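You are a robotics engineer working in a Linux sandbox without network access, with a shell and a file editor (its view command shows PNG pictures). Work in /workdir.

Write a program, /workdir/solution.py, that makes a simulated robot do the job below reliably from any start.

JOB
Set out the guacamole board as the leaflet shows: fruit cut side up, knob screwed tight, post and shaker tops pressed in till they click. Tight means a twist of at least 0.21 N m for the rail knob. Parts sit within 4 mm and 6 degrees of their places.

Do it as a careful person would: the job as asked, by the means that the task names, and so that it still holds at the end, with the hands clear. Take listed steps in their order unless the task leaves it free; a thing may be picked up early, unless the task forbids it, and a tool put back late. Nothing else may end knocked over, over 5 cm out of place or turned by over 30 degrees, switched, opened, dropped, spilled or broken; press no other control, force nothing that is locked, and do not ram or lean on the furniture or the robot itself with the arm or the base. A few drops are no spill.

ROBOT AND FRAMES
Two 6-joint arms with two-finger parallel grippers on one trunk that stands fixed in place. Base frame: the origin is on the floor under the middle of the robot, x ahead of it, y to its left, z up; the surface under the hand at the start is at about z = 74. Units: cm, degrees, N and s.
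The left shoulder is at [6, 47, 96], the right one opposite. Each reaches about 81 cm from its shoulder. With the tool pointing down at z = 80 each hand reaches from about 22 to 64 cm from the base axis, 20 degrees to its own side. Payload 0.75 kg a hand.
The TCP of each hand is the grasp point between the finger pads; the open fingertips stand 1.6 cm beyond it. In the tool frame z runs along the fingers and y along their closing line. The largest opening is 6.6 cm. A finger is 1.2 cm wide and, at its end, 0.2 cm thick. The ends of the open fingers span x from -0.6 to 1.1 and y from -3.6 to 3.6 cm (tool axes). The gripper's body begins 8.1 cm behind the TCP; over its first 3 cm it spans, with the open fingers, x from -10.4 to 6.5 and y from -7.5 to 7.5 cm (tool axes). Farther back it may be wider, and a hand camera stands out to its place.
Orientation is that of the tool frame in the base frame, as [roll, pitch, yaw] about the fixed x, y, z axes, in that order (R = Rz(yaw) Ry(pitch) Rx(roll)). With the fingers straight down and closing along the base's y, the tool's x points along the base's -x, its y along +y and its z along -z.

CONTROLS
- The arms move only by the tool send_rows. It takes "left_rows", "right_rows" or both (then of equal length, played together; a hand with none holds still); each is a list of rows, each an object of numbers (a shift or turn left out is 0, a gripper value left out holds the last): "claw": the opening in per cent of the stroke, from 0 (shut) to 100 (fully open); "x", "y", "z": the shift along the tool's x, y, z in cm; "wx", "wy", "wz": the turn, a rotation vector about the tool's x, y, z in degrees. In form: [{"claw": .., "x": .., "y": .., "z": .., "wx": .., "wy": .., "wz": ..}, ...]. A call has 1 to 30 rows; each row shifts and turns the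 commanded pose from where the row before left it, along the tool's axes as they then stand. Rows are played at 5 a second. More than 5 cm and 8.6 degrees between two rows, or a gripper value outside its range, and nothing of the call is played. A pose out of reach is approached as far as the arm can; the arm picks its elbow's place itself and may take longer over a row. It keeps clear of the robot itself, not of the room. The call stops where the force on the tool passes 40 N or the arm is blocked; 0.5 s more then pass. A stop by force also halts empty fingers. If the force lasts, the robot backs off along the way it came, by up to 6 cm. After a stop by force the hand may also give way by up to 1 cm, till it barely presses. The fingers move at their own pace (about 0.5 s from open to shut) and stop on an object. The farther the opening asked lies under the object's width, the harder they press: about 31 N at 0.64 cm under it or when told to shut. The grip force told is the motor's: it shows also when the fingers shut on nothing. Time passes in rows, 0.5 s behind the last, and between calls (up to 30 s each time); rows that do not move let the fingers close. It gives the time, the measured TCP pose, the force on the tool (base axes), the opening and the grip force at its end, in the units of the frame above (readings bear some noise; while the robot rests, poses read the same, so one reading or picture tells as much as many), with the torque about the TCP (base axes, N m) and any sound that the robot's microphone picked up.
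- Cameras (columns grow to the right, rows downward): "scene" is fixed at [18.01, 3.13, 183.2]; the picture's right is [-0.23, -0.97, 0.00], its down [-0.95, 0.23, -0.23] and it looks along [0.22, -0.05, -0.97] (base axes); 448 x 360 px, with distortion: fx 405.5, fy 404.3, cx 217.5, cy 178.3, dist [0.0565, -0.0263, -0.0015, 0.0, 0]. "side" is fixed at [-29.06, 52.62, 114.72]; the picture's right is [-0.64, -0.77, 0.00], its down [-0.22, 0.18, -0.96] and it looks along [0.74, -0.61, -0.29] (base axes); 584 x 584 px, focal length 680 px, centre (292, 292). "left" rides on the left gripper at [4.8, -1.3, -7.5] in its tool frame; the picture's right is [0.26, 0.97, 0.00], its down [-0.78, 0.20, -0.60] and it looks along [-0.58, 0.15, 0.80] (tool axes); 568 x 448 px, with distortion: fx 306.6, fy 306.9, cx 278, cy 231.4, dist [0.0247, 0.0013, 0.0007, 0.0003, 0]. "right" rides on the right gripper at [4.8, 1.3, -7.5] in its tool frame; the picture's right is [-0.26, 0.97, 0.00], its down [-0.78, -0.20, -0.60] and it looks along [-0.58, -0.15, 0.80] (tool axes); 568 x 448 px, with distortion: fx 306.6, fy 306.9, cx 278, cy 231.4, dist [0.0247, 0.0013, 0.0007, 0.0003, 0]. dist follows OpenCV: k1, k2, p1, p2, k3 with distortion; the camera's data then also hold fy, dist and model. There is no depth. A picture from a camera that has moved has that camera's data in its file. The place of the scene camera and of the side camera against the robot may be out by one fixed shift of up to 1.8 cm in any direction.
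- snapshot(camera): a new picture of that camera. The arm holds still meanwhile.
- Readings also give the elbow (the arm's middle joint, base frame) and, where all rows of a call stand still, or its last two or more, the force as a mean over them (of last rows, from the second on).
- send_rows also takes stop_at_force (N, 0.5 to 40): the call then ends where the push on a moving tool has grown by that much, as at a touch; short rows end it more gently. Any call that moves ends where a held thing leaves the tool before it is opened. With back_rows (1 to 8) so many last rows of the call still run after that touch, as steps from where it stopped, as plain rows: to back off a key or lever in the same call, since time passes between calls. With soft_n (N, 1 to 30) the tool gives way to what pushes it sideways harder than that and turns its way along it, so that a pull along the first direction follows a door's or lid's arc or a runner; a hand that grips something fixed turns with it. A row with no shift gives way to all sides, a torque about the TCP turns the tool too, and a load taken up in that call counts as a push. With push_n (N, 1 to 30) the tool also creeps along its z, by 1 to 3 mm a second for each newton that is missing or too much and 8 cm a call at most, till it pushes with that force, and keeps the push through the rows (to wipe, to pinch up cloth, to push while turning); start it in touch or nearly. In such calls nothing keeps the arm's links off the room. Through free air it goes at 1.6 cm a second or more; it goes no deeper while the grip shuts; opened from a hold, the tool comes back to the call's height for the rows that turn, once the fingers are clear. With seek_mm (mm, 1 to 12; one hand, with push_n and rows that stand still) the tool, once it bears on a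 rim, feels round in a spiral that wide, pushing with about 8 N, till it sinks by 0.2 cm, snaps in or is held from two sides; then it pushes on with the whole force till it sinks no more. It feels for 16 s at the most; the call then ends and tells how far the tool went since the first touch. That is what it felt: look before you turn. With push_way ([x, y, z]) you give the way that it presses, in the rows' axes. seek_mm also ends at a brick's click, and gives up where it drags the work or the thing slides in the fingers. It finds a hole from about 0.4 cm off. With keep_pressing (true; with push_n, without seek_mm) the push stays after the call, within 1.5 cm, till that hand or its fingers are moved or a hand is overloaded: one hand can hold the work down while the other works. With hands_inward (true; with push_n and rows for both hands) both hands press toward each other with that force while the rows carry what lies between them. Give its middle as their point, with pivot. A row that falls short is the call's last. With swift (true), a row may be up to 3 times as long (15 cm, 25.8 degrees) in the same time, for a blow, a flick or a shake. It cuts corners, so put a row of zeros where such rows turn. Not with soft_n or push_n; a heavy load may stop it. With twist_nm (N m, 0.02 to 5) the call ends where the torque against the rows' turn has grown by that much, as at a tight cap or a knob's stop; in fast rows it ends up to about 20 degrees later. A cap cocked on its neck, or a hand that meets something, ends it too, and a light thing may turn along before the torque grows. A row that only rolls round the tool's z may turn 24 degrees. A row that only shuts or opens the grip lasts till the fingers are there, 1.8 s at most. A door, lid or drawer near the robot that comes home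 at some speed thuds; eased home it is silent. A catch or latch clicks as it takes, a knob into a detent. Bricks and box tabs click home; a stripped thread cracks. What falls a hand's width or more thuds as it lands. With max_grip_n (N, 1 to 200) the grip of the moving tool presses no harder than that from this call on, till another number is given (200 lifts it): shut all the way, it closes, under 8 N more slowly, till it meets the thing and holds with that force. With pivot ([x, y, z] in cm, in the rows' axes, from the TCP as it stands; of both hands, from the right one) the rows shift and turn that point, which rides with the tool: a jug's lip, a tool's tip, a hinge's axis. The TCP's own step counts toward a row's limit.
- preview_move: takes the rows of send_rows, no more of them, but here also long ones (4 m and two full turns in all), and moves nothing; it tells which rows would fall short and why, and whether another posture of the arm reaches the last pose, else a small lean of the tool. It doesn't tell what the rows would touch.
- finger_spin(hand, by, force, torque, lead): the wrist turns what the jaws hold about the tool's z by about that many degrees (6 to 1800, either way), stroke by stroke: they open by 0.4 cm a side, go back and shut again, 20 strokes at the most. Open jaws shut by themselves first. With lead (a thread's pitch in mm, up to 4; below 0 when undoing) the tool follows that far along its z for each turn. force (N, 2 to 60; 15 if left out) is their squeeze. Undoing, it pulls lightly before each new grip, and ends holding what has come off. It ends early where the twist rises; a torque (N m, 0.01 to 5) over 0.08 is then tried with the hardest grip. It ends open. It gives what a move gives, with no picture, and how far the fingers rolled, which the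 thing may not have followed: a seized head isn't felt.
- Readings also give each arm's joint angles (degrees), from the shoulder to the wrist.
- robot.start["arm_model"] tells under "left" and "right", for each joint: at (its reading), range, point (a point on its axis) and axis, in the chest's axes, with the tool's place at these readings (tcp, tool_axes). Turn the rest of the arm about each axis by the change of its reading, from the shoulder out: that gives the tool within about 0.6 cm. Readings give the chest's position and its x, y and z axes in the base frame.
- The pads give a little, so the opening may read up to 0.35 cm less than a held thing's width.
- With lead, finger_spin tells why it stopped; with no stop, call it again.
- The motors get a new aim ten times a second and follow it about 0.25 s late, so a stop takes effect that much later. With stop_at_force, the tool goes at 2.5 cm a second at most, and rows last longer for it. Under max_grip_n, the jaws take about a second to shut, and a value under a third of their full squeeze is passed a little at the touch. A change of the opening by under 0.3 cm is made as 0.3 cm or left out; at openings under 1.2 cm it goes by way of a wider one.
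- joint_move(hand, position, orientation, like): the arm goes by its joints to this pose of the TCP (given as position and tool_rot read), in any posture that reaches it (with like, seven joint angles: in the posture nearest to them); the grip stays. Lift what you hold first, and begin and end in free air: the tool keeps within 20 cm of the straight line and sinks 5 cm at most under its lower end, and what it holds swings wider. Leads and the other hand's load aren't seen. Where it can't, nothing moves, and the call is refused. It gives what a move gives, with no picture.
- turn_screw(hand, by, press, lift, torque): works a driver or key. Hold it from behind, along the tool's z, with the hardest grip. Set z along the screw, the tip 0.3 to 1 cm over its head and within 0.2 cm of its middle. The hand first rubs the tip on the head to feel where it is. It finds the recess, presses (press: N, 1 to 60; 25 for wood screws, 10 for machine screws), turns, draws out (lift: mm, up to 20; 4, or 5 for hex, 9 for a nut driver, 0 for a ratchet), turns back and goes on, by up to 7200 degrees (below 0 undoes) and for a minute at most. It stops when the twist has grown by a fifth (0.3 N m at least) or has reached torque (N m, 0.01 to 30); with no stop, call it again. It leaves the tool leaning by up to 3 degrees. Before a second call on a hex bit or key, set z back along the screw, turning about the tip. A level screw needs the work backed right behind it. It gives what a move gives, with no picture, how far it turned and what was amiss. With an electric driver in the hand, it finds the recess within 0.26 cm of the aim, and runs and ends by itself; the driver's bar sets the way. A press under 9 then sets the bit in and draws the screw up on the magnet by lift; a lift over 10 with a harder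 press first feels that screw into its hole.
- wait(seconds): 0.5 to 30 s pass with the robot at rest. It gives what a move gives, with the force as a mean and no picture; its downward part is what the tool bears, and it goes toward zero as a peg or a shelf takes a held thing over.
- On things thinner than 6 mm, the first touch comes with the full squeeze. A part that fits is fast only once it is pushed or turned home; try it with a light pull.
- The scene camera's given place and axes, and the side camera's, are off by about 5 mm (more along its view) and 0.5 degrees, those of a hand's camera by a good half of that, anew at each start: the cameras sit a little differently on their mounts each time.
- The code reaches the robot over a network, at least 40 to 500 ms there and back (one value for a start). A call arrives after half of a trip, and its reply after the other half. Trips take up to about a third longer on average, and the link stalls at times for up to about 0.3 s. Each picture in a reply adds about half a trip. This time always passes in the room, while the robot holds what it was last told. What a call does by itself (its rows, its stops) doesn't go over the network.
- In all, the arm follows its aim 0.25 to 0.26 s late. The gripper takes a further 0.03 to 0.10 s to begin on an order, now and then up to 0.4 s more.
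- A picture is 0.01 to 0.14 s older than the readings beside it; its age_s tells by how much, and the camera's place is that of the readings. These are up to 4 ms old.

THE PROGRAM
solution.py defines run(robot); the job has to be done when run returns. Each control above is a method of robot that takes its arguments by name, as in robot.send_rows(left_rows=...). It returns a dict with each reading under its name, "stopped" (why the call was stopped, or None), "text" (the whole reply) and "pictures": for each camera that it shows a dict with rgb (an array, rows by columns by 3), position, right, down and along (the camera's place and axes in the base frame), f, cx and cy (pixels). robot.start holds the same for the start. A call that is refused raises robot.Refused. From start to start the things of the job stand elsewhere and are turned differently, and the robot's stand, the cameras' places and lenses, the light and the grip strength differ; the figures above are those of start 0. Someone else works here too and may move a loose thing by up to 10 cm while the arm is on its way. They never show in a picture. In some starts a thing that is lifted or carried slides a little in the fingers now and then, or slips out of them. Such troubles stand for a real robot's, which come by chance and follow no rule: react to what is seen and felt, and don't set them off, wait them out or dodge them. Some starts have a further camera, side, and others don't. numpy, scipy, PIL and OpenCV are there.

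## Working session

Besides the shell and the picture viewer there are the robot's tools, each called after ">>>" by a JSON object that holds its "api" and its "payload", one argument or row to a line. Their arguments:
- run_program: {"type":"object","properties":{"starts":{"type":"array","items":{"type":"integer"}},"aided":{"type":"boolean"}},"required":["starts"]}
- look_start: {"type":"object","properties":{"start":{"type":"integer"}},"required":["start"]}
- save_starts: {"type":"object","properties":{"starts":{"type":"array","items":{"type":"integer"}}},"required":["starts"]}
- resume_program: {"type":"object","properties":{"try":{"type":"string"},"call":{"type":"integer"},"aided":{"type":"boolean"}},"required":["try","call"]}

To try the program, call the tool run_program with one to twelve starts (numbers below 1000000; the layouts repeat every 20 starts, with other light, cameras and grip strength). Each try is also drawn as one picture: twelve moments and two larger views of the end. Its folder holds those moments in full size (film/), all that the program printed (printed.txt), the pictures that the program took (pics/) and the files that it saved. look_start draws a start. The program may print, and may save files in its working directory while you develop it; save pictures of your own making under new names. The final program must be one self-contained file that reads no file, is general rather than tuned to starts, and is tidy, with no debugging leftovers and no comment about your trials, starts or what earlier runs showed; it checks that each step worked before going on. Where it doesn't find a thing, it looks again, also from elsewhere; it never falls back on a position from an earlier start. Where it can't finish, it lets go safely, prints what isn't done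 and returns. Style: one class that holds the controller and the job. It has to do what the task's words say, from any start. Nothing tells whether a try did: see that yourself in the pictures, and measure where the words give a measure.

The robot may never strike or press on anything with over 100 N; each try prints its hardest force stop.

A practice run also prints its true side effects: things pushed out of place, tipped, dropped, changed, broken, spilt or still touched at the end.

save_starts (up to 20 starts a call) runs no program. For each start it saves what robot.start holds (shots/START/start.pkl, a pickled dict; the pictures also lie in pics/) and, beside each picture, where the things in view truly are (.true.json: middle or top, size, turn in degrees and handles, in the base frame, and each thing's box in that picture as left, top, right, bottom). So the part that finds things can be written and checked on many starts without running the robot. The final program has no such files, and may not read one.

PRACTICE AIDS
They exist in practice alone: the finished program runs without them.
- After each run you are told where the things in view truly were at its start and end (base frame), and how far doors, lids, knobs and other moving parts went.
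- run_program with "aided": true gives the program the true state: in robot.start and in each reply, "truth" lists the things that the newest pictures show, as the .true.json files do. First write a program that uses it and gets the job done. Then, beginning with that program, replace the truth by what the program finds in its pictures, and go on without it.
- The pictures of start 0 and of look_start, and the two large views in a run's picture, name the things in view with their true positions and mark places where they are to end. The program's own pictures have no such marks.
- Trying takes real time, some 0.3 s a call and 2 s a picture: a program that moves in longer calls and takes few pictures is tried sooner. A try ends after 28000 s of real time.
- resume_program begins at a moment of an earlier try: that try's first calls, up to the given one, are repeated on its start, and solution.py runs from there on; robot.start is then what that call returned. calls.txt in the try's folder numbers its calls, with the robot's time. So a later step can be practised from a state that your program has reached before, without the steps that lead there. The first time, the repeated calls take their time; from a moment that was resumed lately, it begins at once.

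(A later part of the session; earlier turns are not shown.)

View /workdir/tmp/sc6.png

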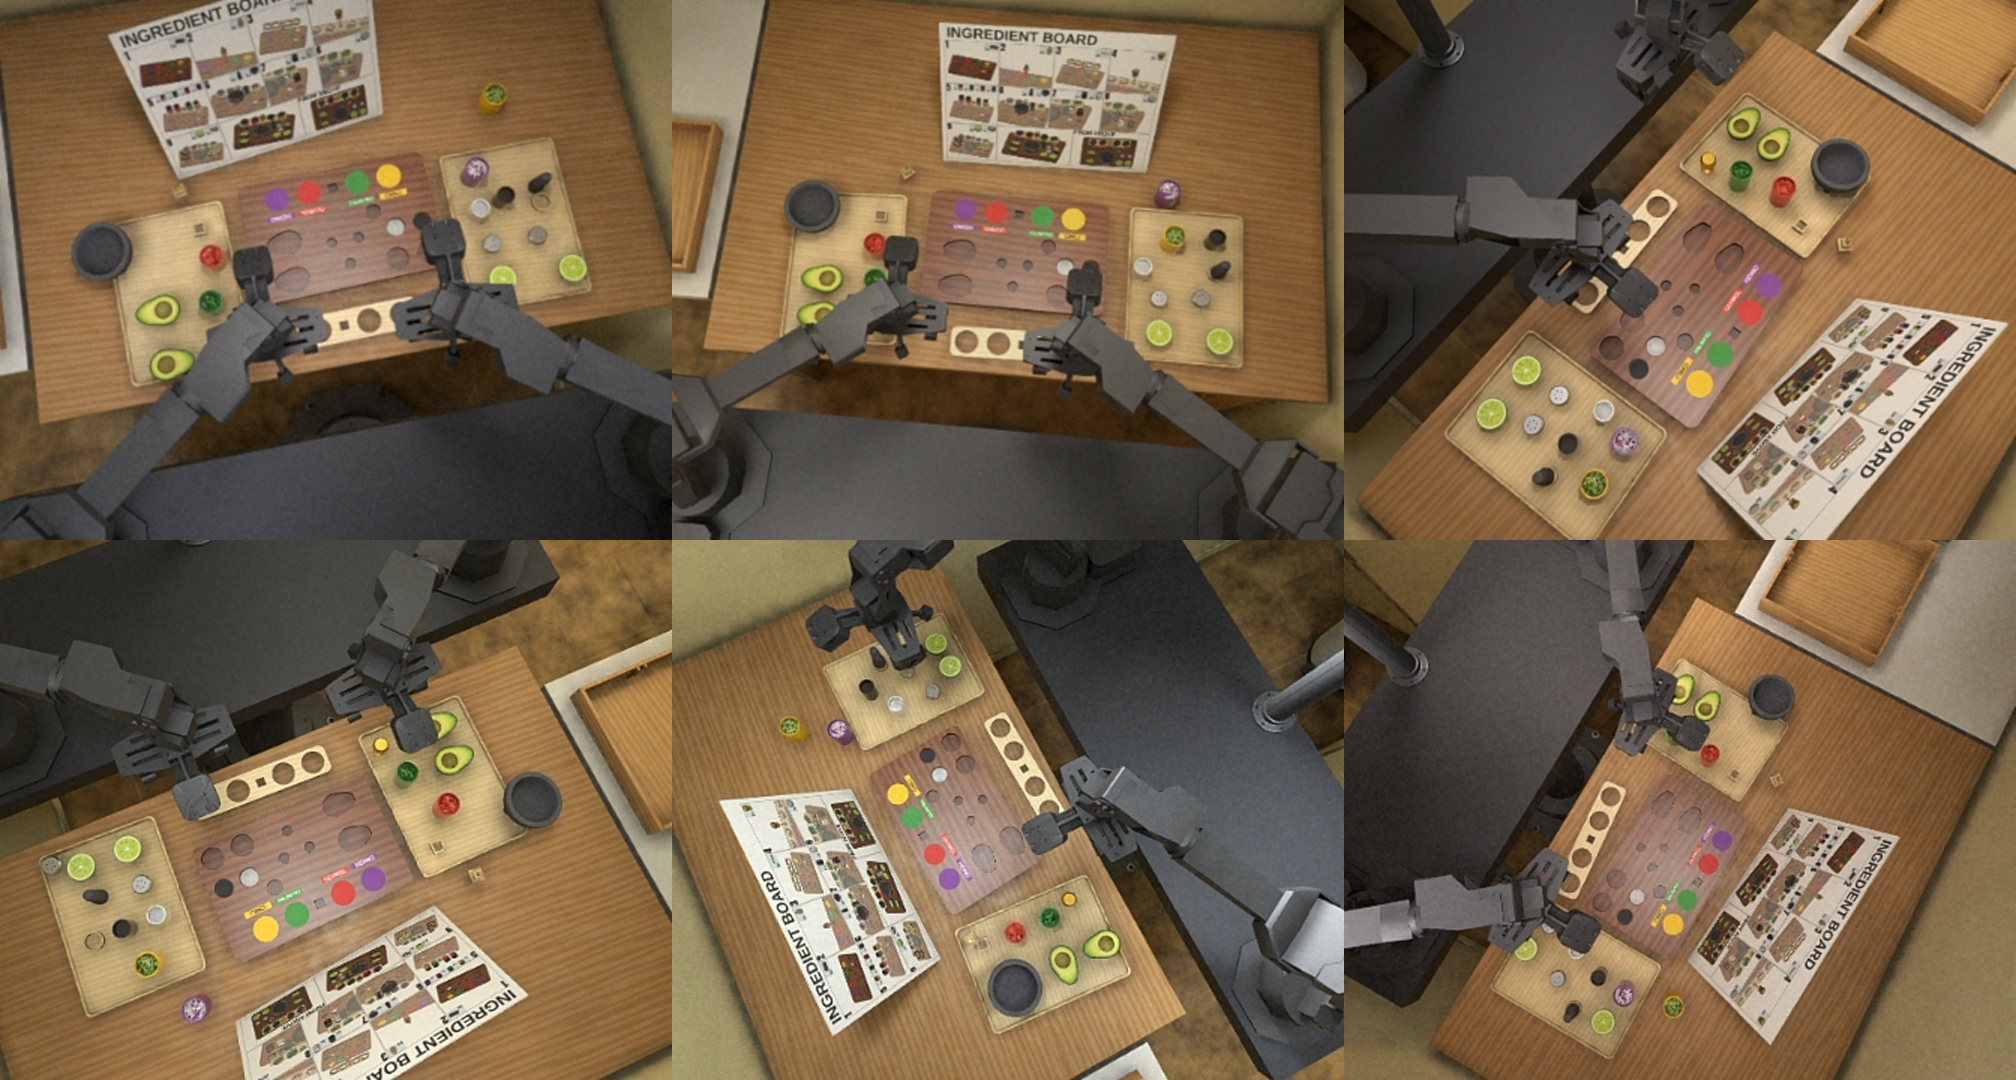

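View /workdir/tmp/sc12.png

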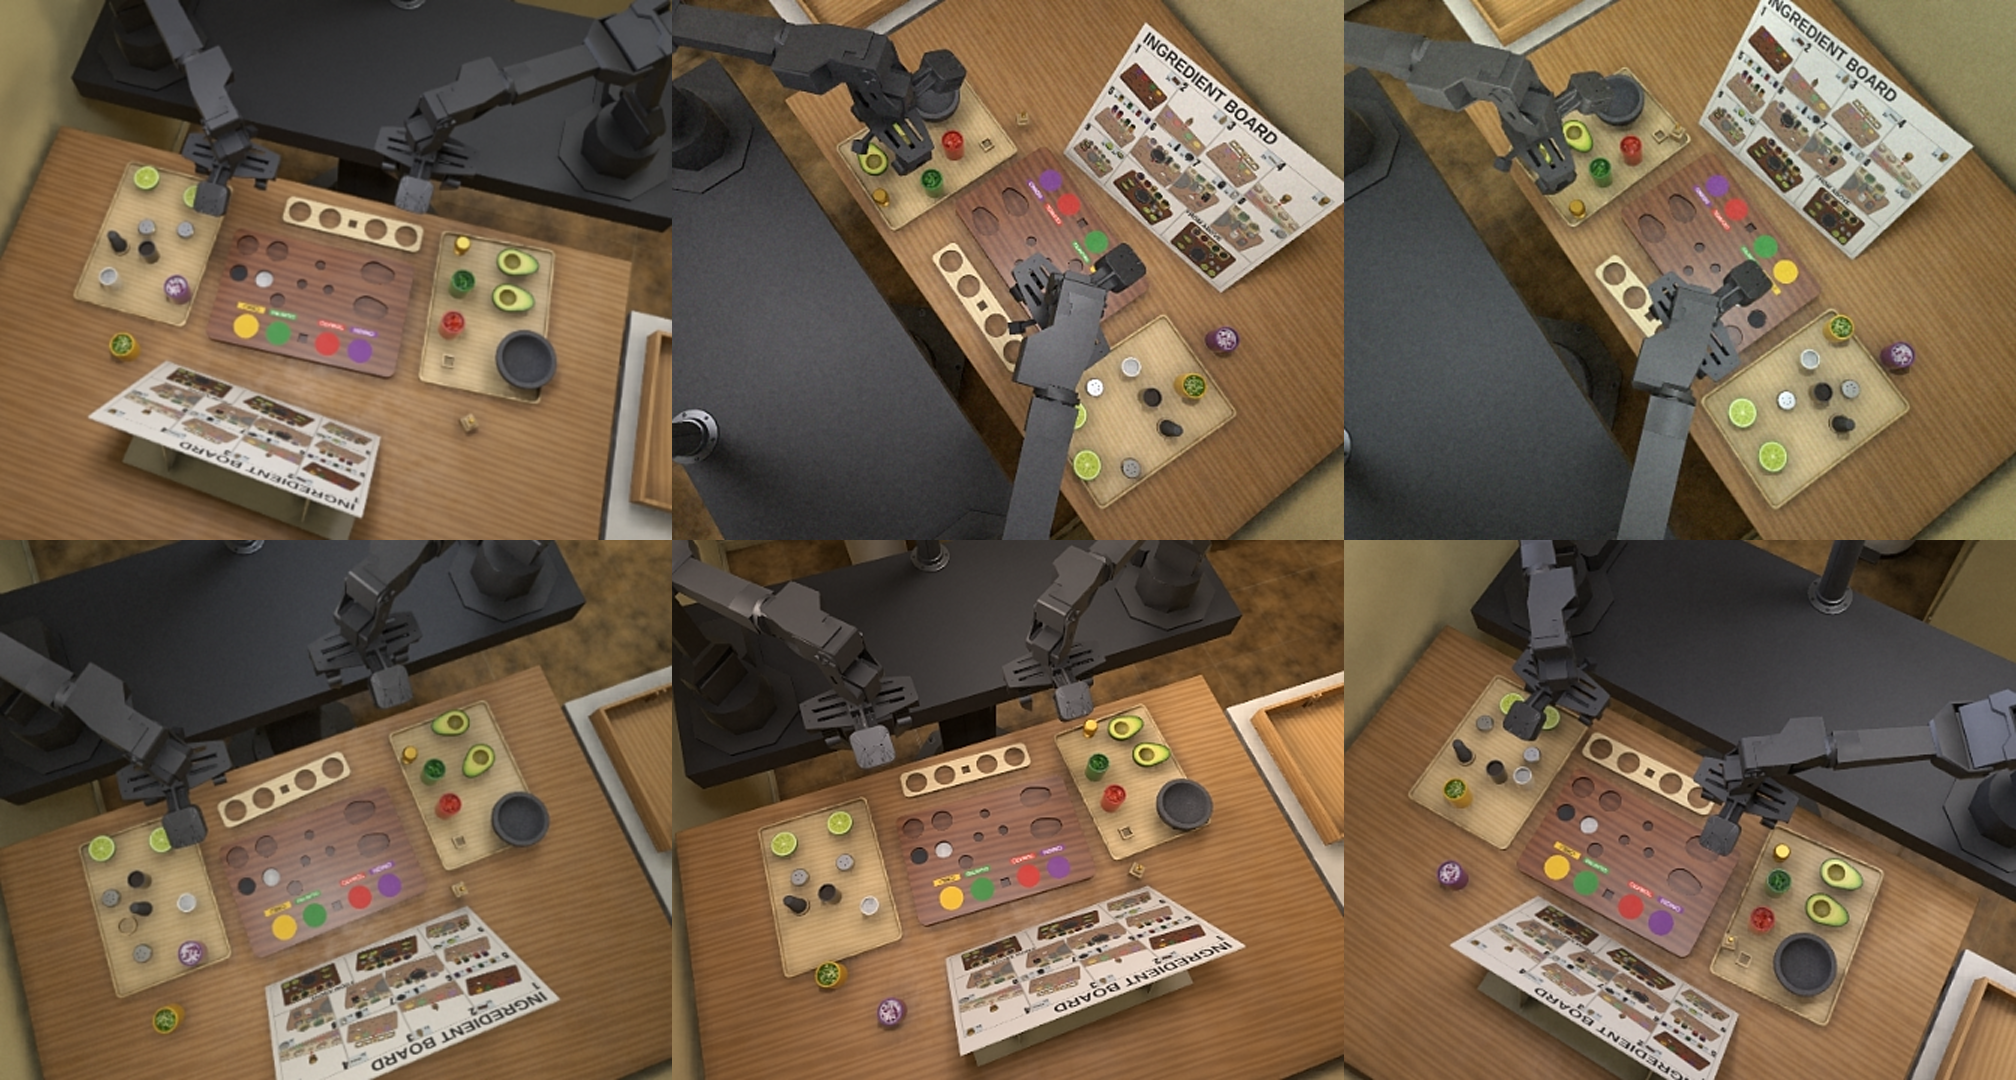

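```bash
cd /workdir; cat > tmp/m2.py <<'E'
import json,glob,collections
T=collections.defaultdict(list)
for s in range(20):
    seen={}
    for f in glob.glob(f'shots/{s}/pics/*.true.json'):
        for t in json.load(open(f))['things']:
            seen[(t['name'],tuple(t['centre']))]=t
    for k,t in sorted(seen.items()):
        T[t['name']].append((s,t))
for n,l in T.items():
    print(n)
    for s,t in l: print('  ',s,t['centre'],t['size'],t['yaw'],t['tilt'],t['foot_top_z'],{k:v for k,v in t.items() if k not in('name','centre','size','yaw','tilt','foot_top_z','box')} or '')
E
python3 tmp/m2.py
```

```text
chili cup
   0 [57.0, -44.7, 77.1] [4.3, 4.3, 5.2] -139.0 0 [74.5, 79.7] 
   1 [62.0, -31.3, 76.6] [4.3, 4.3, 5.2] -15.0 0 [74.0, 79.2] 
   2 [73.2, -31.6, 76.6] [4.3, 4.3, 5.2] 10.0 0 [74.0, 79.2] 
   3 [65.1, -31.1, 76.6] [4.3, 4.3, 5.2] -157.0 0 [74.0, 79.2] 
   4 [53.9, -42.8, 77.1] [4.3, 4.3, 5.2] -115.0 0 [74.5, 79.7] 
   5 [68.3, -44.8, 76.6] [4.3, 4.3, 5.2] -9.0 0 [74.0, 79.2] 
   6 [73.6, -37.0, 76.6] [4.3, 4.3, 5.2] 15.0 0 [74.0, 79.2] 
   7 [57.8, -32.8, 77.1] [4.3, 4.3, 5.2] 173.0 0 [74.5, 79.7] 
   8 [53.5, -42.2, 77.1] [4.3, 4.3, 5.2] -88.0 0 [74.5, 79.7] 
   9 [53.3, -38.9, 77.1] [4.3, 4.3, 5.2] -76.0 0 [74.5, 79.7] 
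   10 [70.7, -45.6, 76.6] [4.3, 4.3, 5.2] -142.0 0 [74.0, 79.2] 
   11 [65.4, -35.3, 76.6] [4.3, 4.3, 5.2] -119.0 0 [74.0, 79.2] 
   12 [66.1, -33.0, 76.6] [4.3, 4.3, 5.2] -86.0 0 [74.0, 79.2] 
   13 [53.9, -44.0, 77.1] [4.3, 4.3, 5.2] -93.0 0 [74.5, 79.7] 
   14 [61.6, -33.6, 77.1] [4.3, 4.3, 5.2] -110.0 0 [74.5, 79.7] 
   15 [66.0, -43.6, 76.6] [4.3, 4.3, 5.2] -29.0 0 [74.0, 79.2] 
   16 [62.0, -43.6, 76.6] [4.3, 4.3, 5.2] -123.0 0 [74.0, 79.2] 
   17 [49.7, -43.0, 77.1] [4.3, 4.3, 5.2] -90.0 0 [74.5, 79.7] 
   18 [56.9, -32.7, 77.1] [4.3, 4.3, 5.2] -69.0 0 [74.5, 79.7] 
   19 [71.9, -39.1, 76.6] [4.3, 4.3, 5.2] 178.0 0 [74.0, 79.2] 
cilantro cup
   0 [38.2, 18.0, 77.1] [4.3, 4.3, 5.2] -90.0 0 [74.5, 79.7] 
   1 [34.6, 25.4, 77.1] [4.3, 4.3, 5.2] -91.0 0 [74.5, 79.7] 
   2 [45.1, 23.8, 77.1] [4.3, 4.3, 5.2] -86.0 0 [74.5, 79.7] 
   3 [39.8, 22.5, 77.1] [4.3, 4.3, 5.2] -88.0 0 [74.5, 79.7] 
   4 [41.1, 18.8, 77.1] [4.3, 4.3, 5.2] -93.0 0 [74.5, 79.7] 
   5 [38.8, 19.9, 77.1] [4.3, 4.3, 5.2] -93.0 0 [74.5, 79.7] 
   6 [44.2, 22.2, 77.1] [4.3, 4.3, 5.2] -87.0 0 [74.5, 79.7] 
   7 [44.0, 24.2, 77.1] [4.3, 4.3, 5.2] -30.0 0 [74.5, 79.7] 
   8 [39.3, 16.8, 77.1] [4.3, 4.3, 5.2] -91.0 0 [74.5, 79.7] 
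   9 [40.2, 17.8, 77.1] [4.3, 4.3, 5.2] -90.0 0 [74.5, 79.7] 
   10 [40.0, 16.1, 77.1] [4.3, 4.3, 5.2] -94.0 0 [74.5, 79.7] 
   11 [36.4, 17.5, 77.1] [4.3, 4.3, 5.2] 179.0 0 [74.5, 79.7] 
   12 [38.2, 24.6, 77.1] [4.3, 4.3, 5.2] -87.0 0 [74.5, 79.7] 
   13 [38.1, 16.3, 77.1] [4.3, 4.3, 5.2] 128.0 0 [74.5, 79.7] 
   14 [43.6, 17.7, 77.1] [4.3, 4.3, 5.2] -87.0 0 [74.5, 79.7] 
   15 [39.1, 19.5, 77.1] [4.3, 4.3, 5.2] -89.0 0 [74.5, 79.7] 
   16 [39.2, 18.1, 77.1] [4.3, 4.3, 5.2] -87.0 0 [74.5, 79.7] 
   17 [35.7, 17.5, 77.1] [4.3, 4.3, 5.2] -86.0 0 [74.5, 79.7] 
   18 [40.0, 20.1, 77.1] [4.3, 4.3, 5.2] -94.0 0 [74.5, 79.7] 
   19 [45.2, 17.8, 77.1] [4.3, 4.3, 5.2] -90.0 0 [74.5, 79.7] 
cup rail
   0 [30.2, -8.5, 74.6] [28.0, 5.8, 1.2] -90.0 0 [74.0, 75.2] 
   1 [24.6, -5.0, 74.6] [28.0, 5.8, 1.2] -90.0 0 [74.0, 75.2] 
   2 [35.4, -5.2, 74.6] [28.0, 5.8, 1.2] -99.0 0 [74.0, 75.2] 
   3 [30.8, -4.9, 74.6] [28.0, 5.8, 1.2] -90.0 0 [74.0, 75.2] 
   4 [29.7, -1.1, 74.6] [28.0, 5.8, 1.2] -87.0 0 [74.0, 75.2] 
   5 [29.7, -12.2, 74.6] [28.0, 5.8, 1.2] -92.0 0 [74.0, 75.2] 
   6 [35.8, -0.7, 74.6] [28.0, 5.8, 1.2] -89.0 0 [74.0, 75.2] 
   7 [34.4, -5.1, 74.6] [28.0, 5.8, 1.2] -89.0 0 [74.0, 75.2] 
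   8 [30.6, -8.1, 74.6] [28.0, 5.8, 1.2] -89.0 0 [74.0, 75.2] 
   9 [29.7, -8.2, 74.6] [28.0, 5.8, 1.2] -92.0 0 [74.0, 75.2] 
   10 [29.2, -14.8, 74.6] [28.0, 5.8, 1.2] -88.0 0 [74.0, 75.2] 
   11 [31.5, -13.4, 74.6] [28.0, 5.8, 1.2] -85.0 0 [74.0, 75.2] 
   12 [30.3, 1.4, 74.6] [28.0, 5.8, 1.2] -89.0 0 [74.0, 75.2] 
   13 [31.8, -9.3, 74.6] [28.0, 5.8, 1.2] 89.0 0 [74.0, 75.2] 
   14 [35.1, -11.3, 74.6] [28.0, 5.8, 1.2] -85.0 0 [74.0, 75.2] 
   15 [31.6, -9.8, 74.6] [28.0, 5.8, 1.2] -85.0 0 [74.0, 75.2] 
   16 [29.7, -8.0, 74.6] [28.0, 5.8, 1.2] -93.0 0 [74.0, 75.2] 
   17 [27.5, -14.1, 74.6] [28.0, 5.8, 1.2] -89.0 0 [74.0, 75.2] 
   18 [32.8, -10.9, 74.6] [28.0, 5.8, 1.2] -88.0 0 [74.0, 75.2] 
   19 [35.1, -7.0, 74.6] [28.0, 5.8, 1.2] -96.0 0 [74.0, 75.2] 
guacamole board
   0 [49.4, -8.3, 75.2] [36.0, 23.0, 2.4] -92.0 0 [74.0, 76.3] 
   1 [42.9, -4.0, 75.2] [36.0, 23.0, 2.4] -86.0 0 [74.0, 76.3] 
   2 [54.5, -4.1, 75.2] [36.0, 23.0, 2.4] -89.0 0 [74.0, 76.3] 
   3 [48.1, -4.8, 75.2] [36.0, 23.0, 2.4] -89.0 0 [74.0, 76.3] 
   4 [48.6, -7.7, 75.2] [36.0, 23.0, 2.4] -86.0 0 [74.0, 76.3] 
   5 [49.1, -9.0, 75.2] [36.0, 23.0, 2.4] -95.0 0 [74.0, 76.3] 
   6 [54.2, -3.7, 75.2] [36.0, 23.0, 2.4] -88.0 0 [74.0, 76.3] 
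   7 [52.9, -2.2, 75.2] [36.0, 23.0, 2.4] -90.0 0 [74.0, 76.3] 
   8 [48.8, -8.8, 75.2] [36.0, 23.0, 2.4] -88.0 0 [74.0, 76.3] 
   9 [48.1, -7.2, 75.2] [36.0, 23.0, 2.4] -89.0 0 [74.0, 76.3] 
   10 [48.1, -11.9, 75.2] [36.0, 23.0, 2.4] -85.0 0 [74.0, 76.3] 
   11 [49.8, -9.6, 75.2] [36.0, 23.0, 2.4] -92.0 0 [74.0, 76.3] 
   12 [48.2, -2.2, 75.2] [36.0, 23.0, 2.4] -88.0 0 [74.0, 76.3] 
   13 [49.7, -7.4, 75.2] [36.0, 23.0, 2.4] -92.0 0 [74.0, 76.3] 
   14 [53.2, -8.5, 75.2] [36.0, 23.0, 2.4] -90.0 0 [74.0, 76.3] 
   15 [49.8, -8.0, 75.2] [36.0, 23.0, 2.4] -88.0 0 [74.0, 76.3] 
   16 [48.3, -7.8, 75.2] [36.0, 23.0, 2.4] -93.0 0 [74.0, 76.3] 
   17 [44.7, -8.6, 75.2] [36.0, 23.0, 2.4] -89.0 0 [74.0, 76.3] 
   18 [50.1, -9.5, 75.2] [36.0, 23.0, 2.4] -87.0 0 [74.0, 76.3] 
   19 [54.7, -9.2, 75.2] [36.0, 23.0, 2.4] -86.0 0 [74.0, 76.3] 
halved avocado
   0 [31.7, 28.0, 75.9] [7.9, 5.5, 2.7] 90.0 0 [74.5, 77.2] 
   0 [39.1, 27.9, 75.9] [7.9, 5.5, 2.7] 90.0 0 [74.5, 77.2] 
   1 [28.2, 35.5, 75.9] [7.9, 5.5, 2.7] 89.0 0 [74.5, 77.2] 
   1 [35.6, 35.3, 75.9] [7.9, 5.5, 2.7] 89.0 0 [74.5, 77.2] 
   2 [37.8, 33.2, 75.9] [7.9, 5.5, 2.7] 94.0 0 [74.5, 77.2] 
   2 [45.1, 33.8, 75.9] [7.9, 5.5, 2.7] 94.0 0 [74.5, 77.2] 
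   3 [32.8, 32.2, 75.9] [7.9, 5.5, 2.7] 92.0 0 [74.5, 77.2] 
   3 [40.2, 32.5, 75.9] [7.9, 5.5, 2.7] 92.0 0 [74.5, 77.2] 
   4 [32.2, 30.6, 75.9] [7.9, 5.5, 2.7] 93.0 0 [74.5, 77.2] 
   4 [39.6, 31.0, 75.9] [7.9, 5.5, 2.7] 93.0 0 [74.5, 77.2] 
   5 [32.8, 30.2, 75.9] [7.9, 5.5, 2.7] 87.0 0 [74.5, 77.2] 
   5 [40.2, 29.7, 75.9] [7.9, 5.5, 2.7] 87.0 0 [74.5, 77.2] 
   6 [34.8, 31.1, 75.9] [7.9, 5.5, 2.7] -88.0 0 [74.5, 77.2] 
   6 [44.5, 32.2, 75.9] [7.9, 5.5, 2.7] 93.0 0 [74.5, 77.2] 
   7 [36.5, 34.5, 75.9] [7.9, 5.5, 2.7] 93.0 0 [74.5, 77.2] 
   7 [43.9, 34.8, 75.9] [7.9, 5.5, 2.7] 93.0 0 [74.5, 77.2] 
   8 [33.0, 26.9, 75.9] [7.9, 5.5, 2.7] 89.0 0 [74.5, 77.2] 
   8 [40.4, 26.7, 75.9] [7.9, 5.5, 2.7] 89.0 0 [74.5, 77.2] 
   9 [33.6, 27.8, 75.9] [7.9, 5.5, 2.7] 90.0 0 [74.5, 77.2] 
   9 [41.0, 27.8, 75.9] [7.9, 5.5, 2.7] 90.0 0 [74.5, 77.2] 
   10 [32.9, 26.1, 75.9] [7.9, 5.5, 2.7] -9.0 0 [74.5, 77.2] 
   10 [41.6, 26.0, 75.9] [7.9, 5.5, 2.7] 86.0 0 [74.5, 77.2] 
   11 [32.4, 27.6, 75.9] [7.9, 5.5, 2.7] 86.0 0 [74.5, 77.2] 
   11 [39.8, 27.1, 75.9] [7.9, 5.5, 2.7] 86.0 0 [74.5, 77.2] 
   12 [31.0, 34.1, 75.9] [7.9, 5.5, 2.7] 93.0 0 [74.5, 77.2] 
   12 [38.4, 34.6, 75.9] [7.9, 5.5, 2.7] 93.0 0 [74.5, 77.2] 
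   13 [31.2, 28.1, 75.9] [7.9, 5.5, 2.7] 89.0 0 [74.5, 77.2] 
   13 [38.6, 27.9, 75.9] [7.9, 5.5, 2.7] 89.0 0 [74.5, 77.2] 
   14 [35.2, 29.2, 75.9] [7.9, 5.5, 2.7] 105.0 0 [74.5, 77.2] 
   14 [44.1, 27.3, 75.9] [7.9, 5.5, 2.7] -84.0 0 [74.5, 77.2] 
   15 [30.6, 27.0, 75.9] [7.9, 5.5, 2.7] -96.0 0 [74.5, 77.2] 
   15 [39.9, 29.1, 75.9] [7.9, 5.5, 2.7] -60.0 0 [74.5, 77.2] 
   16 [32.1, 27.8, 75.9] [7.9, 5.5, 2.7] 93.0 0 [74.5, 77.2] 
   16 [39.9, 30.2, 75.9] [7.9, 5.5, 2.7] 78.0 0 [74.5, 77.2] 
   17 [28.4, 26.9, 75.9] [7.9, 5.5, 2.7] 94.0 0 [74.5, 77.2] 
   17 [35.8, 27.5, 75.9] [7.9, 5.5, 2.7] 94.0 0 [74.5, 77.2] 
   18 [34.2, 30.5, 75.9] [7.9, 5.5, 2.7] 86.0 0 [74.5, 77.2] 
   18 [41.6, 30.0, 75.9] [7.9, 5.5, 2.7] 86.0 0 [74.5, 77.2] 
   19 [38.6, 27.8, 75.9] [7.9, 5.5, 2.7] 90.0 0 [74.5, 77.2] 
   19 [46.0, 27.8, 75.9] [7.9, 5.5, 2.7] 90.0 0 [74.5, 77.2] 
halved lime
   0 [33.8, -44.6, 75.8] [5.1, 5.1, 2.7] -90.0 0 [74.5, 77.2] 
   0 [37.8, -33.3, 75.8] [5.1, 5.1, 2.7] 3.0 0 [74.5, 77.2] 
   1 [28.5, -43.7, 75.8] [5.1, 5.1, 2.7] 78.0 0 [74.5, 77.2] 
   1 [28.8, -30.8, 75.8] [5.1, 5.1, 2.7] -90.0 0 [74.5, 77.2] 
   2 [34.8, -40.8, 75.9] [5.1, 5.1, 2.7] 160.0 5 [74.2, 77.6] 
   2 [38.0, -30.4, 75.8] [5.1, 5.1, 2.7] -92.0 0 [74.5, 77.2] 
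   3 [31.6, -38.5, 75.8] [5.1, 5.1, 2.7] -2.0 0 [74.5, 77.2] 
   3 [33.8, -30.8, 75.8] [5.1, 5.1, 2.7] -90.0 0 [74.5, 77.2] 
   4 [32.6, -35.2, 75.8] [5.1, 5.1, 2.7] -88.0 0 [74.5, 77.2] 
   4 [32.8, -44.0, 75.8] [5.1, 5.1, 2.7] -88.0 0 [74.5, 77.2] 
   5 [32.4, -34.3, 75.8] [5.1, 5.1, 2.7] 149.0 0 [74.5, 77.2] 
   5 [35.3, -46.6, 75.8] [5.1, 5.1, 2.7] 164.0 0 [74.5, 77.2] 
   6 [38.5, -43.8, 75.8] [5.1, 5.1, 2.7] -54.0 0 [74.5, 77.2] 
   6 [38.8, -30.8, 75.8] [5.1, 5.1, 2.7] -90.0 0 [74.5, 77.2] 
   7 [38.2, -42.2, 75.8] [5.1, 5.1, 2.7] 108.0 0 [74.5, 77.2] 
   7 [38.8, -30.8, 75.8] [5.1, 5.1, 2.7] -90.0 0 [74.5, 77.2] 
   8 [32.4, -35.9, 75.8] [5.1, 5.1, 2.7] -88.0 0 [74.5, 77.2] 
   8 [32.7, -44.7, 75.8] [5.1, 5.1, 2.7] -88.0 0 [74.5, 77.2] 
   9 [31.9, -44.4, 75.8] [5.1, 5.1, 2.7] -92.0 0 [74.5, 77.2] 
   9 [32.2, -35.6, 75.8] [5.1, 5.1, 2.7] -92.0 0 [74.5, 77.2] 
   10 [33.4, -43.2, 75.8] [5.1, 5.1, 2.7] -179.0 0 [74.5, 77.2] 
   10 [33.8, -49.6, 75.8] [5.1, 5.1, 2.7] -90.0 0 [74.5, 77.2] 
   11 [31.7, -40.7, 75.8] [5.1, 5.1, 2.7] -86.0 0 [74.5, 77.2] 
   11 [54.1, -45.6, 75.8] [5.1, 5.1, 2.7] 91.0 0 [74.5, 77.2] 
   12 [32.1, -40.9, 75.8] [5.1, 5.1, 2.7] -60.0 0 [74.5, 77.2] 
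   12 [33.5, -30.1, 75.8] [5.1, 5.1, 2.7] -90.0 0 [74.5, 77.2] 
   13 [30.0, -43.8, 75.9] [5.1, 5.1, 2.7] -168.0 5 [74.3, 77.5] 
   13 [33.4, -35.6, 75.8] [5.1, 5.1, 2.7] -93.0 0 [74.5, 77.2] 
   14 [38.2, -44.0, 75.8] [5.1, 5.1, 2.7] -91.0 0 [74.5, 77.2] 
   14 [38.4, -35.2, 75.8] [5.1, 5.1, 2.7] -91.0 0 [74.5, 77.2] 
   15 [31.5, -47.2, 75.8] [5.1, 5.1, 2.7] -104.0 0 [74.5, 77.2] 
   15 [33.8, -35.8, 75.8] [5.1, 5.1, 2.7] -90.0 0 [74.5, 77.2] 
   16 [33.8, -35.8, 75.8] [5.1, 5.1, 2.7] -90.0 0 [74.5, 77.2] 
   16 [34.6, -47.1, 75.8] [5.1, 5.1, 2.7] -75.0 0 [74.5, 77.2] 
   17 [27.9, -37.1, 75.8] [5.1, 5.1, 2.7] -75.0 0 [74.5, 77.2] 
   17 [28.8, -44.6, 75.8] [5.1, 5.1, 2.7] -90.0 0 [74.5, 77.2] 
   18 [33.8, -44.6, 75.8] [5.1, 5.1, 2.7] -90.0 0 [74.5, 77.2] 
   18 [33.8, -35.8, 75.8] [5.1, 5.1, 2.7] -90.0 0 [74.5, 77.2] 
   19 [35.3, -48.9, 75.8] [5.1, 5.1, 2.7] 0.0 0 [74.5, 77.2] 
   19 [37.7, -36.0, 75.8] [5.1, 5.1, 2.7] -90.0 0 [74.5, 77.2] 
onion cup
   0 [54.7, -35.2, 77.1] [4.3, 4.3, 5.2] -90.0 0 [74.5, 79.7] 
   1 [49.7, -30.2, 77.1] [4.3, 4.3, 5.2] -90.0 0 [74.5, 79.7] 
   2 [58.9, -30.4, 77.1] [4.3, 4.3, 5.2] -92.0 0 [74.5, 79.7] 
   3 [65.5, -39.6, 76.6] [4.3, 4.3, 5.2] 0.0 0 [74.0, 79.2] 
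   4 [64.4, -32.5, 76.6] [4.3, 4.3, 5.2] -155.0 0 [74.0, 79.2] 
   5 [55.4, -32.5, 77.1] [4.3, 4.3, 5.2] 44.0 0 [74.5, 79.7] 
   6 [59.7, -30.2, 77.1] [4.3, 4.3, 5.2] -90.0 0 [74.5, 79.7] 
   7 [67.4, -31.5, 76.6] [4.3, 4.3, 5.2] -171.0 0 [74.0, 79.2] 
   8 [53.2, -34.4, 77.1] [4.3, 4.3, 5.2] -88.0 0 [74.5, 79.7] 
   9 [63.7, -34.2, 76.6] [4.3, 4.3, 5.2] 45.0 0 [74.0, 79.2] 
   10 [61.9, -40.4, 76.6] [4.3, 4.3, 5.2] 53.0 0 [74.0, 79.2] 
   11 [55.1, -38.3, 77.1] [4.3, 4.3, 5.2] -170.0 0 [74.5, 79.7] 
   12 [53.1, -27.1, 77.1] [4.3, 4.3, 5.2] 135.0 0 [74.5, 79.7] 
   13 [64.3, -41.1, 76.6] [4.3, 4.3, 5.2] -17.0 0 [74.0, 79.2] 
   14 [67.4, -43.5, 76.6] [4.3, 4.3, 5.2] -8.0 0 [74.0, 79.2] 
   15 [56.5, -36.2, 77.1] [4.3, 4.3, 5.2] 174.0 0 [74.5, 79.7] 
   16 [71.6, -34.7, 76.6] [4.3, 4.3, 5.2] 107.0 0 [74.0, 79.2] 
   17 [63.3, -34.8, 76.6] [4.3, 4.3, 5.2] 106.0 0 [74.0, 79.2] 
   18 [67.4, -41.1, 76.6] [4.3, 4.3, 5.2] 119.0 0 [74.0, 79.2] 
   19 [58.6, -35.4, 77.1] [4.3, 4.3, 5.2] -90.0 0 [74.5, 79.7] 
pepper pot
   0 [49.3, -40.2, 76.6] [3.3, 3.3, 4.2] 6.0 0 [74.5, 78.7] 
   1 [42.4, -35.8, 76.6] [3.3, 3.3, 4.2] -90.0 0 [74.5, 78.7] 
   2 [44.3, -36.8, 76.6] [3.3, 3.3, 4.2] 132.0 0 [74.5, 78.7] 
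   3 [47.4, -35.8, 76.6] [3.3, 3.3, 4.2] -90.0 0 [74.5, 78.7] 
   4 [46.3, -39.8, 76.6] [3.3, 3.3, 4.2] -88.0 0 [74.5, 78.7] 
   5 [47.4, -40.8, 76.6] [3.3, 3.3, 4.2] -90.0 0 [74.5, 78.7] 
   6 [54.0, -34.6, 76.6] [3.3, 3.3, 4.2] 69.0 0 [74.5, 78.7] 
   7 [58.5, -41.2, 76.6] [3.3, 3.3, 4.2] -7.0 0 [74.5, 78.7] 
   8 [46.2, -40.3, 76.6] [3.3, 3.3, 4.2] -88.0 0 [74.5, 78.7] 
   9 [45.6, -41.1, 76.6] [3.3, 3.3, 4.2] -92.0 0 [74.5, 78.7] 
   10 [52.2, -46.6, 76.6] [3.3, 3.3, 4.2] 66.0 0 [74.5, 78.7] 
   11 [48.6, -38.0, 76.6] [3.3, 3.3, 4.2] 100.0 0 [74.5, 78.7] 
   12 [47.1, -35.2, 76.6] [3.3, 3.3, 4.2] -90.0 0 [74.5, 78.7] 
   13 [46.7, -41.3, 76.6] [3.3, 3.3, 4.2] -93.0 0 [74.5, 78.7] 
   14 [51.9, -40.5, 76.6] [3.3, 3.3, 4.2] -91.0 0 [74.5, 78.7] 
   15 [39.9, -42.1, 76.6] [3.3, 3.3, 4.2] -94.0 0 [74.5, 78.7] 
   16 [47.4, -40.8, 76.6] [3.3, 3.3, 4.2] -90.0 0 [74.5, 78.7] 
   17 [42.3, -39.3, 76.6] [3.3, 3.3, 4.2] -179.0 0 [74.5, 78.7] 
   18 [47.4, -40.8, 76.6] [3.3, 3.3, 4.2] -90.0 0 [74.5, 78.7] 
   19 [52.7, -40.0, 76.6] [3.3, 3.3, 4.2] -6.0 0 [74.5, 78.7] 
rail knob
   0 [29.6, 19.8, 76.3] [2.9, 2.9, 3.7] -124.0 0 [74.5, 78.2] 
   1 [26.4, 24.4, 76.3] [2.9, 2.9, 3.7] 114.0 0 [74.5, 78.2] 
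   2 [35.7, 20.4, 76.3] [2.9, 2.9, 3.7] -117.0 0 [74.5, 78.2] 
   3 [31.4, 23.0, 76.3] [2.9, 2.9, 3.7] 165.0 0 [74.5, 78.2] 
   4 [32.1, 20.6, 76.3] [2.9, 2.9, 3.7] -87.0 0 [74.5, 78.2] 
   5 [31.3, 18.7, 76.3] [2.9, 2.9, 3.7] -27.0 0 [74.5, 78.2] 
   6 [37.0, 21.9, 76.3] [2.9, 2.9, 3.7] -87.0 0 [74.5, 78.2] 
   7 [35.4, 21.6, 76.3] [2.9, 2.9, 3.7] -119.0 0 [74.5, 78.2] 
   8 [32.5, 15.6, 76.3] [2.9, 2.9, 3.7] -169.0 0 [74.5, 78.2] 
   9 [32.9, 15.9, 76.3] [2.9, 2.9, 3.7] -126.0 0 [74.5, 78.2] 
   10 [34.5, 14.9, 76.3] [2.9, 2.9, 3.7] 179.0 0 [74.5, 78.2] 
   11 [31.1, 17.8, 76.3] [2.9, 2.9, 3.7] -94.0 0 [74.5, 78.2] 
   12 [30.1, 23.2, 76.3] [2.9, 2.9, 3.7] 41.0 0 [74.5, 78.2] 
   13 [28.1, 20.1, 76.3] [2.9, 2.9, 3.7] 103.0 0 [74.5, 78.2] 
   14 [35.6, 14.3, 76.3] [2.9, 2.9, 3.7] 115.0 0 [74.5, 78.2] 
   15 [33.9, 16.6, 76.3] [2.9, 2.9, 3.7] 17.0 0 [74.5, 78.2] 
   16 [29.7, 20.6, 76.3] [2.9, 2.9, 3.7] 80.0 0 [74.5, 78.2] 
   17 [30.0, 15.6, 76.3] [2.9, 2.9, 3.7] -8.0 0 [74.5, 78.2] 
   18 [30.5, 18.0, 76.3] [2.9, 2.9, 3.7] -128.0 0 [74.5, 78.2] 
   19 [38.0, 17.8, 76.3] [2.9, 2.9, 3.7] -90.0 0 [74.5, 78.2] 
rail post
   0 [62.0, 14.9, 76.9] [2.4, 2.4, 5.7] 73.0 0 [74.0, 79.7] 
   1 [51.3, 28.3, 77.4] [2.4, 2.4, 5.7] 131.0 0 [74.5, 80.2] 
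   2 [60.4, 22.2, 77.4] [2.4, 2.4, 5.7] 32.0 1 [74.5, 80.3] 
   3 [63.1, 29.4, 75.2] [2.4, 2.4, 5.7] -102.0 90 [74.0, 76.4] 
   4 [56.0, 19.9, 77.4] [2.4, 2.4, 5.7] -49.0 1 [74.5, 80.3] 
   5 [55.9, 19.1, 77.4] [2.4, 2.4, 5.7] 94.0 1 [74.5, 80.3] 
   6 [66.4, 25.2, 76.9] [2.4, 2.4, 5.7] 9.0 0 [74.0, 79.7] 
   7 [67.7, 21.2, 76.9] [2.4, 2.4, 5.7] 129.0 0 [74.0, 79.7] 
   8 [62.7, 17.3, 76.9] [2.4, 2.4, 5.7] 129.0 0 [74.0, 79.7] 
   9 [62.8, 21.6, 76.9] [2.4, 2.4, 5.7] -5.0 0 [74.0, 79.7] 
   10 [56.3, 12.9, 77.4] [2.4, 2.4, 5.7] 8.0 2 [74.5, 80.3] 
   11 [62.2, 19.3, 76.9] [2.4, 2.4, 5.7] -37.0 0 [74.0, 79.7] 
   12 [63.4, 30.9, 76.9] [2.4, 2.4, 5.7] 40.0 0 [74.0, 79.7] 
   13 [61.0, 17.0, 76.9] [2.4, 2.4, 5.7] 62.0 0 [74.0, 79.7] 
   14 [61.1, 16.2, 77.4] [2.4, 2.4, 5.7] -64.0 0 [74.5, 80.2] 
   15 [62.7, 15.4, 76.9] [2.4, 2.4, 5.7] 4.0 0 [74.0, 79.7] 
   16 [62.2, 17.0, 76.9] [2.4, 2.4, 5.7] -137.0 0 [74.0, 79.7] 
   17 [49.4, 14.9, 77.4] [2.4, 2.4, 5.7] -166.0 0 [74.5, 80.2] 
   18 [56.9, 16.5, 77.4] [2.4, 2.4, 5.7] -32.0 0 [74.5, 80.2] 
   19 [69.3, 18.6, 76.2] [2.4, 2.4, 5.7] 105.0 73 [73.7, 78.6] 
salt pot
   0 [48.6, -33.4, 76.6] [3.3, 3.3, 4.2] 65.0 0 [74.5, 78.7] 
   1 [42.4, -29.4, 76.6] [3.3, 3.3, 4.2] -90.0 0 [74.5, 78.7] 
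   2 [51.7, -34.5, 76.6] [3.3, 3.3, 4.2] -137.0 0 [74.5, 78.7] 
   3 [47.4, -29.4, 76.6] [3.3, 3.3, 4.2] -90.0 0 [74.5, 78.7] 
   4 [46.1, -33.4, 76.6] [3.3, 3.3, 4.2] -88.0 0 [74.5, 78.7] 
   5 [47.4, -34.4, 76.6] [3.3, 3.3, 4.2] -90.0 0 [74.5, 78.7] 
   6 [52.4, -29.4, 76.6] [3.3, 3.3, 4.2] -90.0 0 [74.5, 78.7] 
   7 [51.3, -27.1, 76.6] [3.3, 3.3, 4.2] 47.0 0 [74.5, 78.7] 
   8 [47.4, -32.9, 76.6] [3.3, 3.3, 4.2] 32.0 0 [74.5, 78.7] 
   9 [45.8, -34.7, 76.6] [3.3, 3.3, 4.2] -92.0 0 [74.5, 78.7] 
   10 [48.2, -40.1, 76.6] [3.3, 3.3, 4.2] -36.0 0 [74.5, 78.7] 
   11 [41.7, -35.4, 76.6] [3.3, 3.3, 4.2] -61.0 0 [74.5, 78.7] 
   12 [54.2, -40.2, 76.6] [3.3, 3.3, 4.2] -151.0 0 [74.5, 78.7] 
   13 [47.0, -35.0, 76.6] [3.3, 3.3, 4.2] -93.0 0 [74.5, 78.7] 
   14 [53.7, -34.8, 76.6] [3.3, 3.3, 4.2] 20.0 0 [74.5, 78.7] 
   15 [47.4, -34.4, 76.6] [3.3, 3.3, 4.2] -90.0 0 [74.5, 78.7] 
   16 [52.4, -33.9, 76.6] [3.3, 3.3, 4.2] -54.0 0 [74.5, 78.7] 
   17 [41.0, -34.0, 76.6] [3.3, 3.3, 4.2] 24.0 0 [74.5, 78.7] 
   18 [47.4, -34.4, 76.6] [3.3, 3.3, 4.2] -90.0 0 [74.5, 78.7] 
   19 [52.9, -34.3, 76.6] [3.3, 3.3, 4.2] -149.0 0 [74.5, 78.7] 
stone mortar
   0 [56.2, 31.0, 77.3] [10.4, 10.4, 5.8] -145.0 6 [73.6, 81.0] 
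   1 [47.5, 39.2, 77.4] [10.4, 10.4, 5.8] 116.0 0 [74.5, 80.3] 
   2 [63.5, 38.7, 77.3] [10.4, 10.4, 5.8] 92.0 6 [73.8, 80.7] 
   3 [51.2, 32.6, 77.4] [10.4, 10.4, 5.8] -88.0 0 [74.5, 80.3] 
   4 [59.5, 35.8, 77.1] [10.4, 10.4, 5.8] 8.0 6 [73.4, 80.8] 
   5 [53.9, 30.8, 77.4] [10.4, 10.4, 5.8] -111.0 0 [74.5, 80.3] 
   6 [56.7, 39.8, 77.3] [10.4, 10.4, 5.8] -63.0 6 [73.6, 81.0] 
   7 [57.6, 38.3, 77.4] [10.4, 10.4, 5.8] -80.0 0 [74.5, 80.3] 
   8 [53.3, 29.0, 77.4] [10.4, 10.4, 5.8] 11.0 0 [74.5, 80.3] 
   9 [54.4, 36.6, 77.1] [10.4, 10.4, 5.8] 114.0 6 [73.4, 80.8] 
   10 [52.5, 24.8, 77.4] [10.4, 10.4, 5.8] -94.0 0 [74.5, 80.3] 
   11 [51.7, 35.2, 77.1] [10.4, 10.4, 5.8] -27.0 6 [73.7, 80.6] 
   12 [50.2, 38.3, 77.4] [10.4, 10.4, 5.8] -174.0 0 [74.5, 80.3] 
   13 [48.7, 30.8, 77.4] [10.4, 10.4, 5.8] 168.0 0 [74.5, 80.3] 
   14 [54.8, 28.0, 77.4] [10.4, 10.4, 5.8] -87.0 0 [74.5, 80.3] 
   15 [54.0, 31.0, 77.4] [10.4, 10.4, 5.8] -154.0 0 [74.5, 80.3] 
   16 [53.2, 30.5, 77.4] [10.4, 10.4, 5.8] -60.0 0 [74.5, 80.3] 
   17 [46.8, 27.9, 77.4] [10.4, 10.4, 5.8] -86.0 0 [74.5, 80.3] 
   18 [52.5, 28.8, 77.4] [10.4, 10.4, 5.8] -94.0 0 [74.5, 80.3] 
   19 [60.8, 31.8, 77.4] [10.4, 10.4, 5.8] 128.0 0 [74.5, 80.3] 
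stone pestle
   0 [47.2, -47.2, 78.0] [2.7, 2.7, 7.0] -90.0 0 [74.5, 81.5] 
   1 [42.2, -42.2, 78.0] [2.7, 2.7, 7.0] -90.0 0 [74.5, 81.5] 
   2 [51.1, -42.2, 78.0] [2.7, 2.7, 7.0] -92.0 0 [74.5, 81.5] 
   3 [47.2, -42.2, 78.0] [2.7, 2.7, 7.0] -90.0 0 [74.5, 81.5] 
   4 [46.3, -46.2, 78.0] [2.7, 2.7, 7.0] -88.0 0 [74.5, 81.5] 
   5 [47.2, -47.2, 78.0] [2.7, 2.7, 7.0] -90.0 0 [74.5, 81.5] 
   6 [55.4, -41.7, 78.0] [2.7, 2.7, 7.0] 40.0 0 [74.5, 81.5] 
   7 [52.2, -42.2, 78.0] [2.7, 2.7, 7.0] -90.0 0 [74.5, 81.5] 
   8 [46.2, -46.7, 78.0] [2.7, 2.7, 7.0] -88.0 0 [74.5, 81.5] 
   9 [38.1, -43.7, 78.0] [2.7, 2.7, 7.0] 151.0 0 [74.5, 81.5] 
   10 [47.2, -52.2, 78.0] [2.7, 2.7, 7.0] -90.0 0 [74.5, 81.5] 
   11 [47.2, -47.2, 78.0] [2.7, 2.7, 7.0] -90.0 0 [74.5, 81.5] 
   12 [46.8, -41.6, 78.0] [2.7, 2.7, 7.0] -90.0 0 [74.5, 81.5] 
   13 [46.1, -47.7, 78.0] [2.7, 2.7, 7.0] -93.0 0 [74.5, 81.5] 
   14 [51.5, -46.9, 78.0] [2.7, 2.7, 7.0] -91.0 0 [74.5, 81.5] 
   15 [45.3, -43.1, 78.0] [2.7, 2.7, 7.0] -41.0 0 [74.5, 81.5] 
   16 [47.2, -47.2, 78.0] [2.7, 2.7, 7.0] -90.0 0 [74.5, 81.5] 
   17 [42.2, -47.2, 78.0] [2.7, 2.7, 7.0] -90.0 0 [74.5, 81.5] 
   18 [47.2, -47.2, 78.0] [2.7, 2.7, 7.0] -90.0 0 [74.5, 81.5] 
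   19 [54.6, -46.0, 78.0] [2.7, 2.7, 7.0] -55.0 0 [74.5, 81.5] 
tomato cup
   0 [45.8, 17.9, 77.1] [4.3, 4.3, 5.2] -90.0 0 [74.5, 79.7] 
   1 [42.7, 23.5, 77.1] [4.3, 4.3, 5.2] -96.0 0 [74.5, 79.7] 
   2 [52.4, 23.0, 77.1] [4.3, 4.3, 5.2] -70.0 0 [74.5, 79.7] 
   3 [47.4, 22.8, 77.1] [4.3, 4.3, 5.2] -88.0 0 [74.5, 79.7] 
   4 [46.9, 21.4, 77.1] [4.3, 4.3, 5.2] -87.0 0 [74.5, 79.7] 
   5 [46.4, 19.4, 77.1] [4.3, 4.3, 5.2] -93.0 0 [74.5, 79.7] 
   6 [52.3, 20.9, 77.1] [4.3, 4.3, 5.2] -12.0 0 [74.5, 79.7] 
   7 [51.1, 25.2, 77.1] [4.3, 4.3, 5.2] -87.0 0 [74.5, 79.7] 
   8 [47.6, 19.0, 77.1] [4.3, 4.3, 5.2] -106.0 0 [74.5, 79.7] 
   9 [48.8, 22.1, 77.1] [4.3, 4.3, 5.2] 11.0 0 [74.5, 79.7] 
   10 [47.6, 15.5, 77.1] [4.3, 4.3, 5.2] -94.0 0 [74.5, 79.7] 
   11 [45.9, 16.7, 77.1] [4.3, 4.3, 5.2] -94.0 0 [74.5, 79.7] 
   12 [46.6, 24.4, 77.1] [4.3, 4.3, 5.2] 90.0 0 [74.5, 79.7] 
   13 [46.1, 20.6, 77.1] [4.3, 4.3, 5.2] 158.0 0 [74.5, 79.7] 
   14 [51.2, 18.2, 77.1] [4.3, 4.3, 5.2] -87.0 0 [74.5, 79.7] 
   15 [46.7, 19.6, 77.1] [4.3, 4.3, 5.2] -89.0 0 [74.5, 79.7] 
   16 [46.8, 18.5, 77.1] [4.3, 4.3, 5.2] -87.0 0 [74.5, 79.7] 
   17 [43.3, 18.0, 77.1] [4.3, 4.3, 5.2] -86.0 0 [74.5, 79.7] 
   18 [47.6, 19.5, 77.1] [4.3, 4.3, 5.2] -94.0 0 [74.5, 79.7] 
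   19 [51.8, 15.6, 77.1] [4.3, 4.3, 5.2] -54.0 0 [74.5, 79.7] 
```

>>> {"api": "look_start", "payload": {
  "start": 3
}}

```text
time: 0.0
left_position: [33.38, 11.78, 103.16]
left_tool_rot: [179.0, -0.8, 179.8]
left_contact_force: [-0.4, 0.1, -0.4]
left_torque: [-0.01, 0.0, -0.01]
left_width: 6.59
left_grip_force: 0.1
left_joint angles: [52.1, 18.3, 0.0, 70.8, 0.0, 92.3, 51.9]
left_elbow: [15.2, 35.1, 122.61]
right_position: [36.03, -21.09, 99.93]
right_tool_rot: [-179.2, -0.9, -179.8]
right_contact_force: [-0.2, 0.7, -0.8]
right_torque: [0.0, 0.0, -0.02]
right_width: 6.59
right_grip_force: 0.0
right_joint angles: [40.8, 8.8, 0.0, 90.5, 0.0, 81.9, 40.5]
right_elbow: [13.9, -40.2, 124.71]
chest position: [0.01, 0.0, 96.0]
chest axes: [[1.0, 0.0, 0.0], [0.0, 1.0, 0.0], [0.0, 0.0, 1.0]]
pictures: runs/002_start3/pics/000_scene.png, runs/002_start3/pics/000_right.png, runs/002_start3/pics/000_left.png, runs/002_start3/pics/000_side.png
```

```bash
cd /workdir; cat > solution.py <<'E'
import numpy as np, time, pickle
from scipy.spatial.transform import Rotation as Rot

def pose(r, h):
    return np.array(r[h+'_position'],float), Rot.from_euler('xyz', r[h+'_tool_rot'], degrees=True).as_matrix()
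DOWN=np.diag([-1.,1,-1])
def ori(yaw=0,pitch=0):
    return Rot.from_euler('z',yaw,degrees=True).as_matrix()@Rot.from_euler('y',-pitch,degrees=True).as_matrix()@DOWN
class C:
    def __init__(s,robot):
        s.robot=robot; s.r=robot.start
        s.cmd={h:pose(s.r,h) for h in('left','right')}
    def move(s,h,p,R,claw=None,step=3,**kw):
        p0,R0=s.cmd[h]; p=np.array(p,float)
        rv=Rot.from_matrix(R0.T@R).as_rotvec(degrees=True)
        n=int(max(1,np.ceil(np.linalg.norm(p-p0)/step),np.ceil(np.linalg.norm(rv)/7)))
        rows=[];Rc=R0
        for i in range(n):
            d=Rc.T@(p-p0)/n
            row=dict(x=d[0],y=d[1],z=d[2],wx=rv[0]/n,wy=rv[1]/n,wz=rv[2]/n)
            if claw is not None: row['claw']=claw
            rows.append({k:float(v) for k,v in row.items()}); Rc=Rc@Rot.from_rotvec(rv/n,degrees=True).as_matrix()
        t=time.time()
        s.r=s.robot.send_rows(**{h+'_rows':rows},**kw)
        s.cmd[h]=(p,R)
        pm,Rm=pose(s.r,h)
        print(h,'cmd',p,'err',(pm-p).round(2),Rot.from_matrix(Rm@R.T).as_rotvec(degrees=True).round(2),s.r[h+'_contact_force'],s.r['stopped'],list(s.r['pictures']),round(time.time()-t,2),s.r['time'])
    def snap(s,c):
        t=time.time()
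        r=s.robot.snapshot(camera=c)
        print('snap',round(time.time()-t,2),list(r.keys()))
        return r
def run(robot):
    c=C(robot)
    print([a for a in dir(robot) if not a.startswith('_')])
    c.move('right',[35,-40,100],ori())
    print(c.r['text'])
    c.move('left',[45,-6,100],ori(-15,0))
    r=c.snap('left'); print(r['text']); print(r.get('truth'))
    for p,pit in (([56,-8,103],40),([62,4,104],45),([62,-8,104],45),([60,-16,103],45),([62,4,95],40),([62,-8,95],40),([60,-16,95],40),([60,4,87],35),([60,-8,87],35),([58,-17,87],35)):
        c.move('left',p,ori(-15 if p[1]>-10 else -25,pit))
        c.snap('left')
    c.move('left',[40,20,100],ori())
    r=c.snap('scene'); print(r.get('truth'))
E
```

```text
(no output)
```

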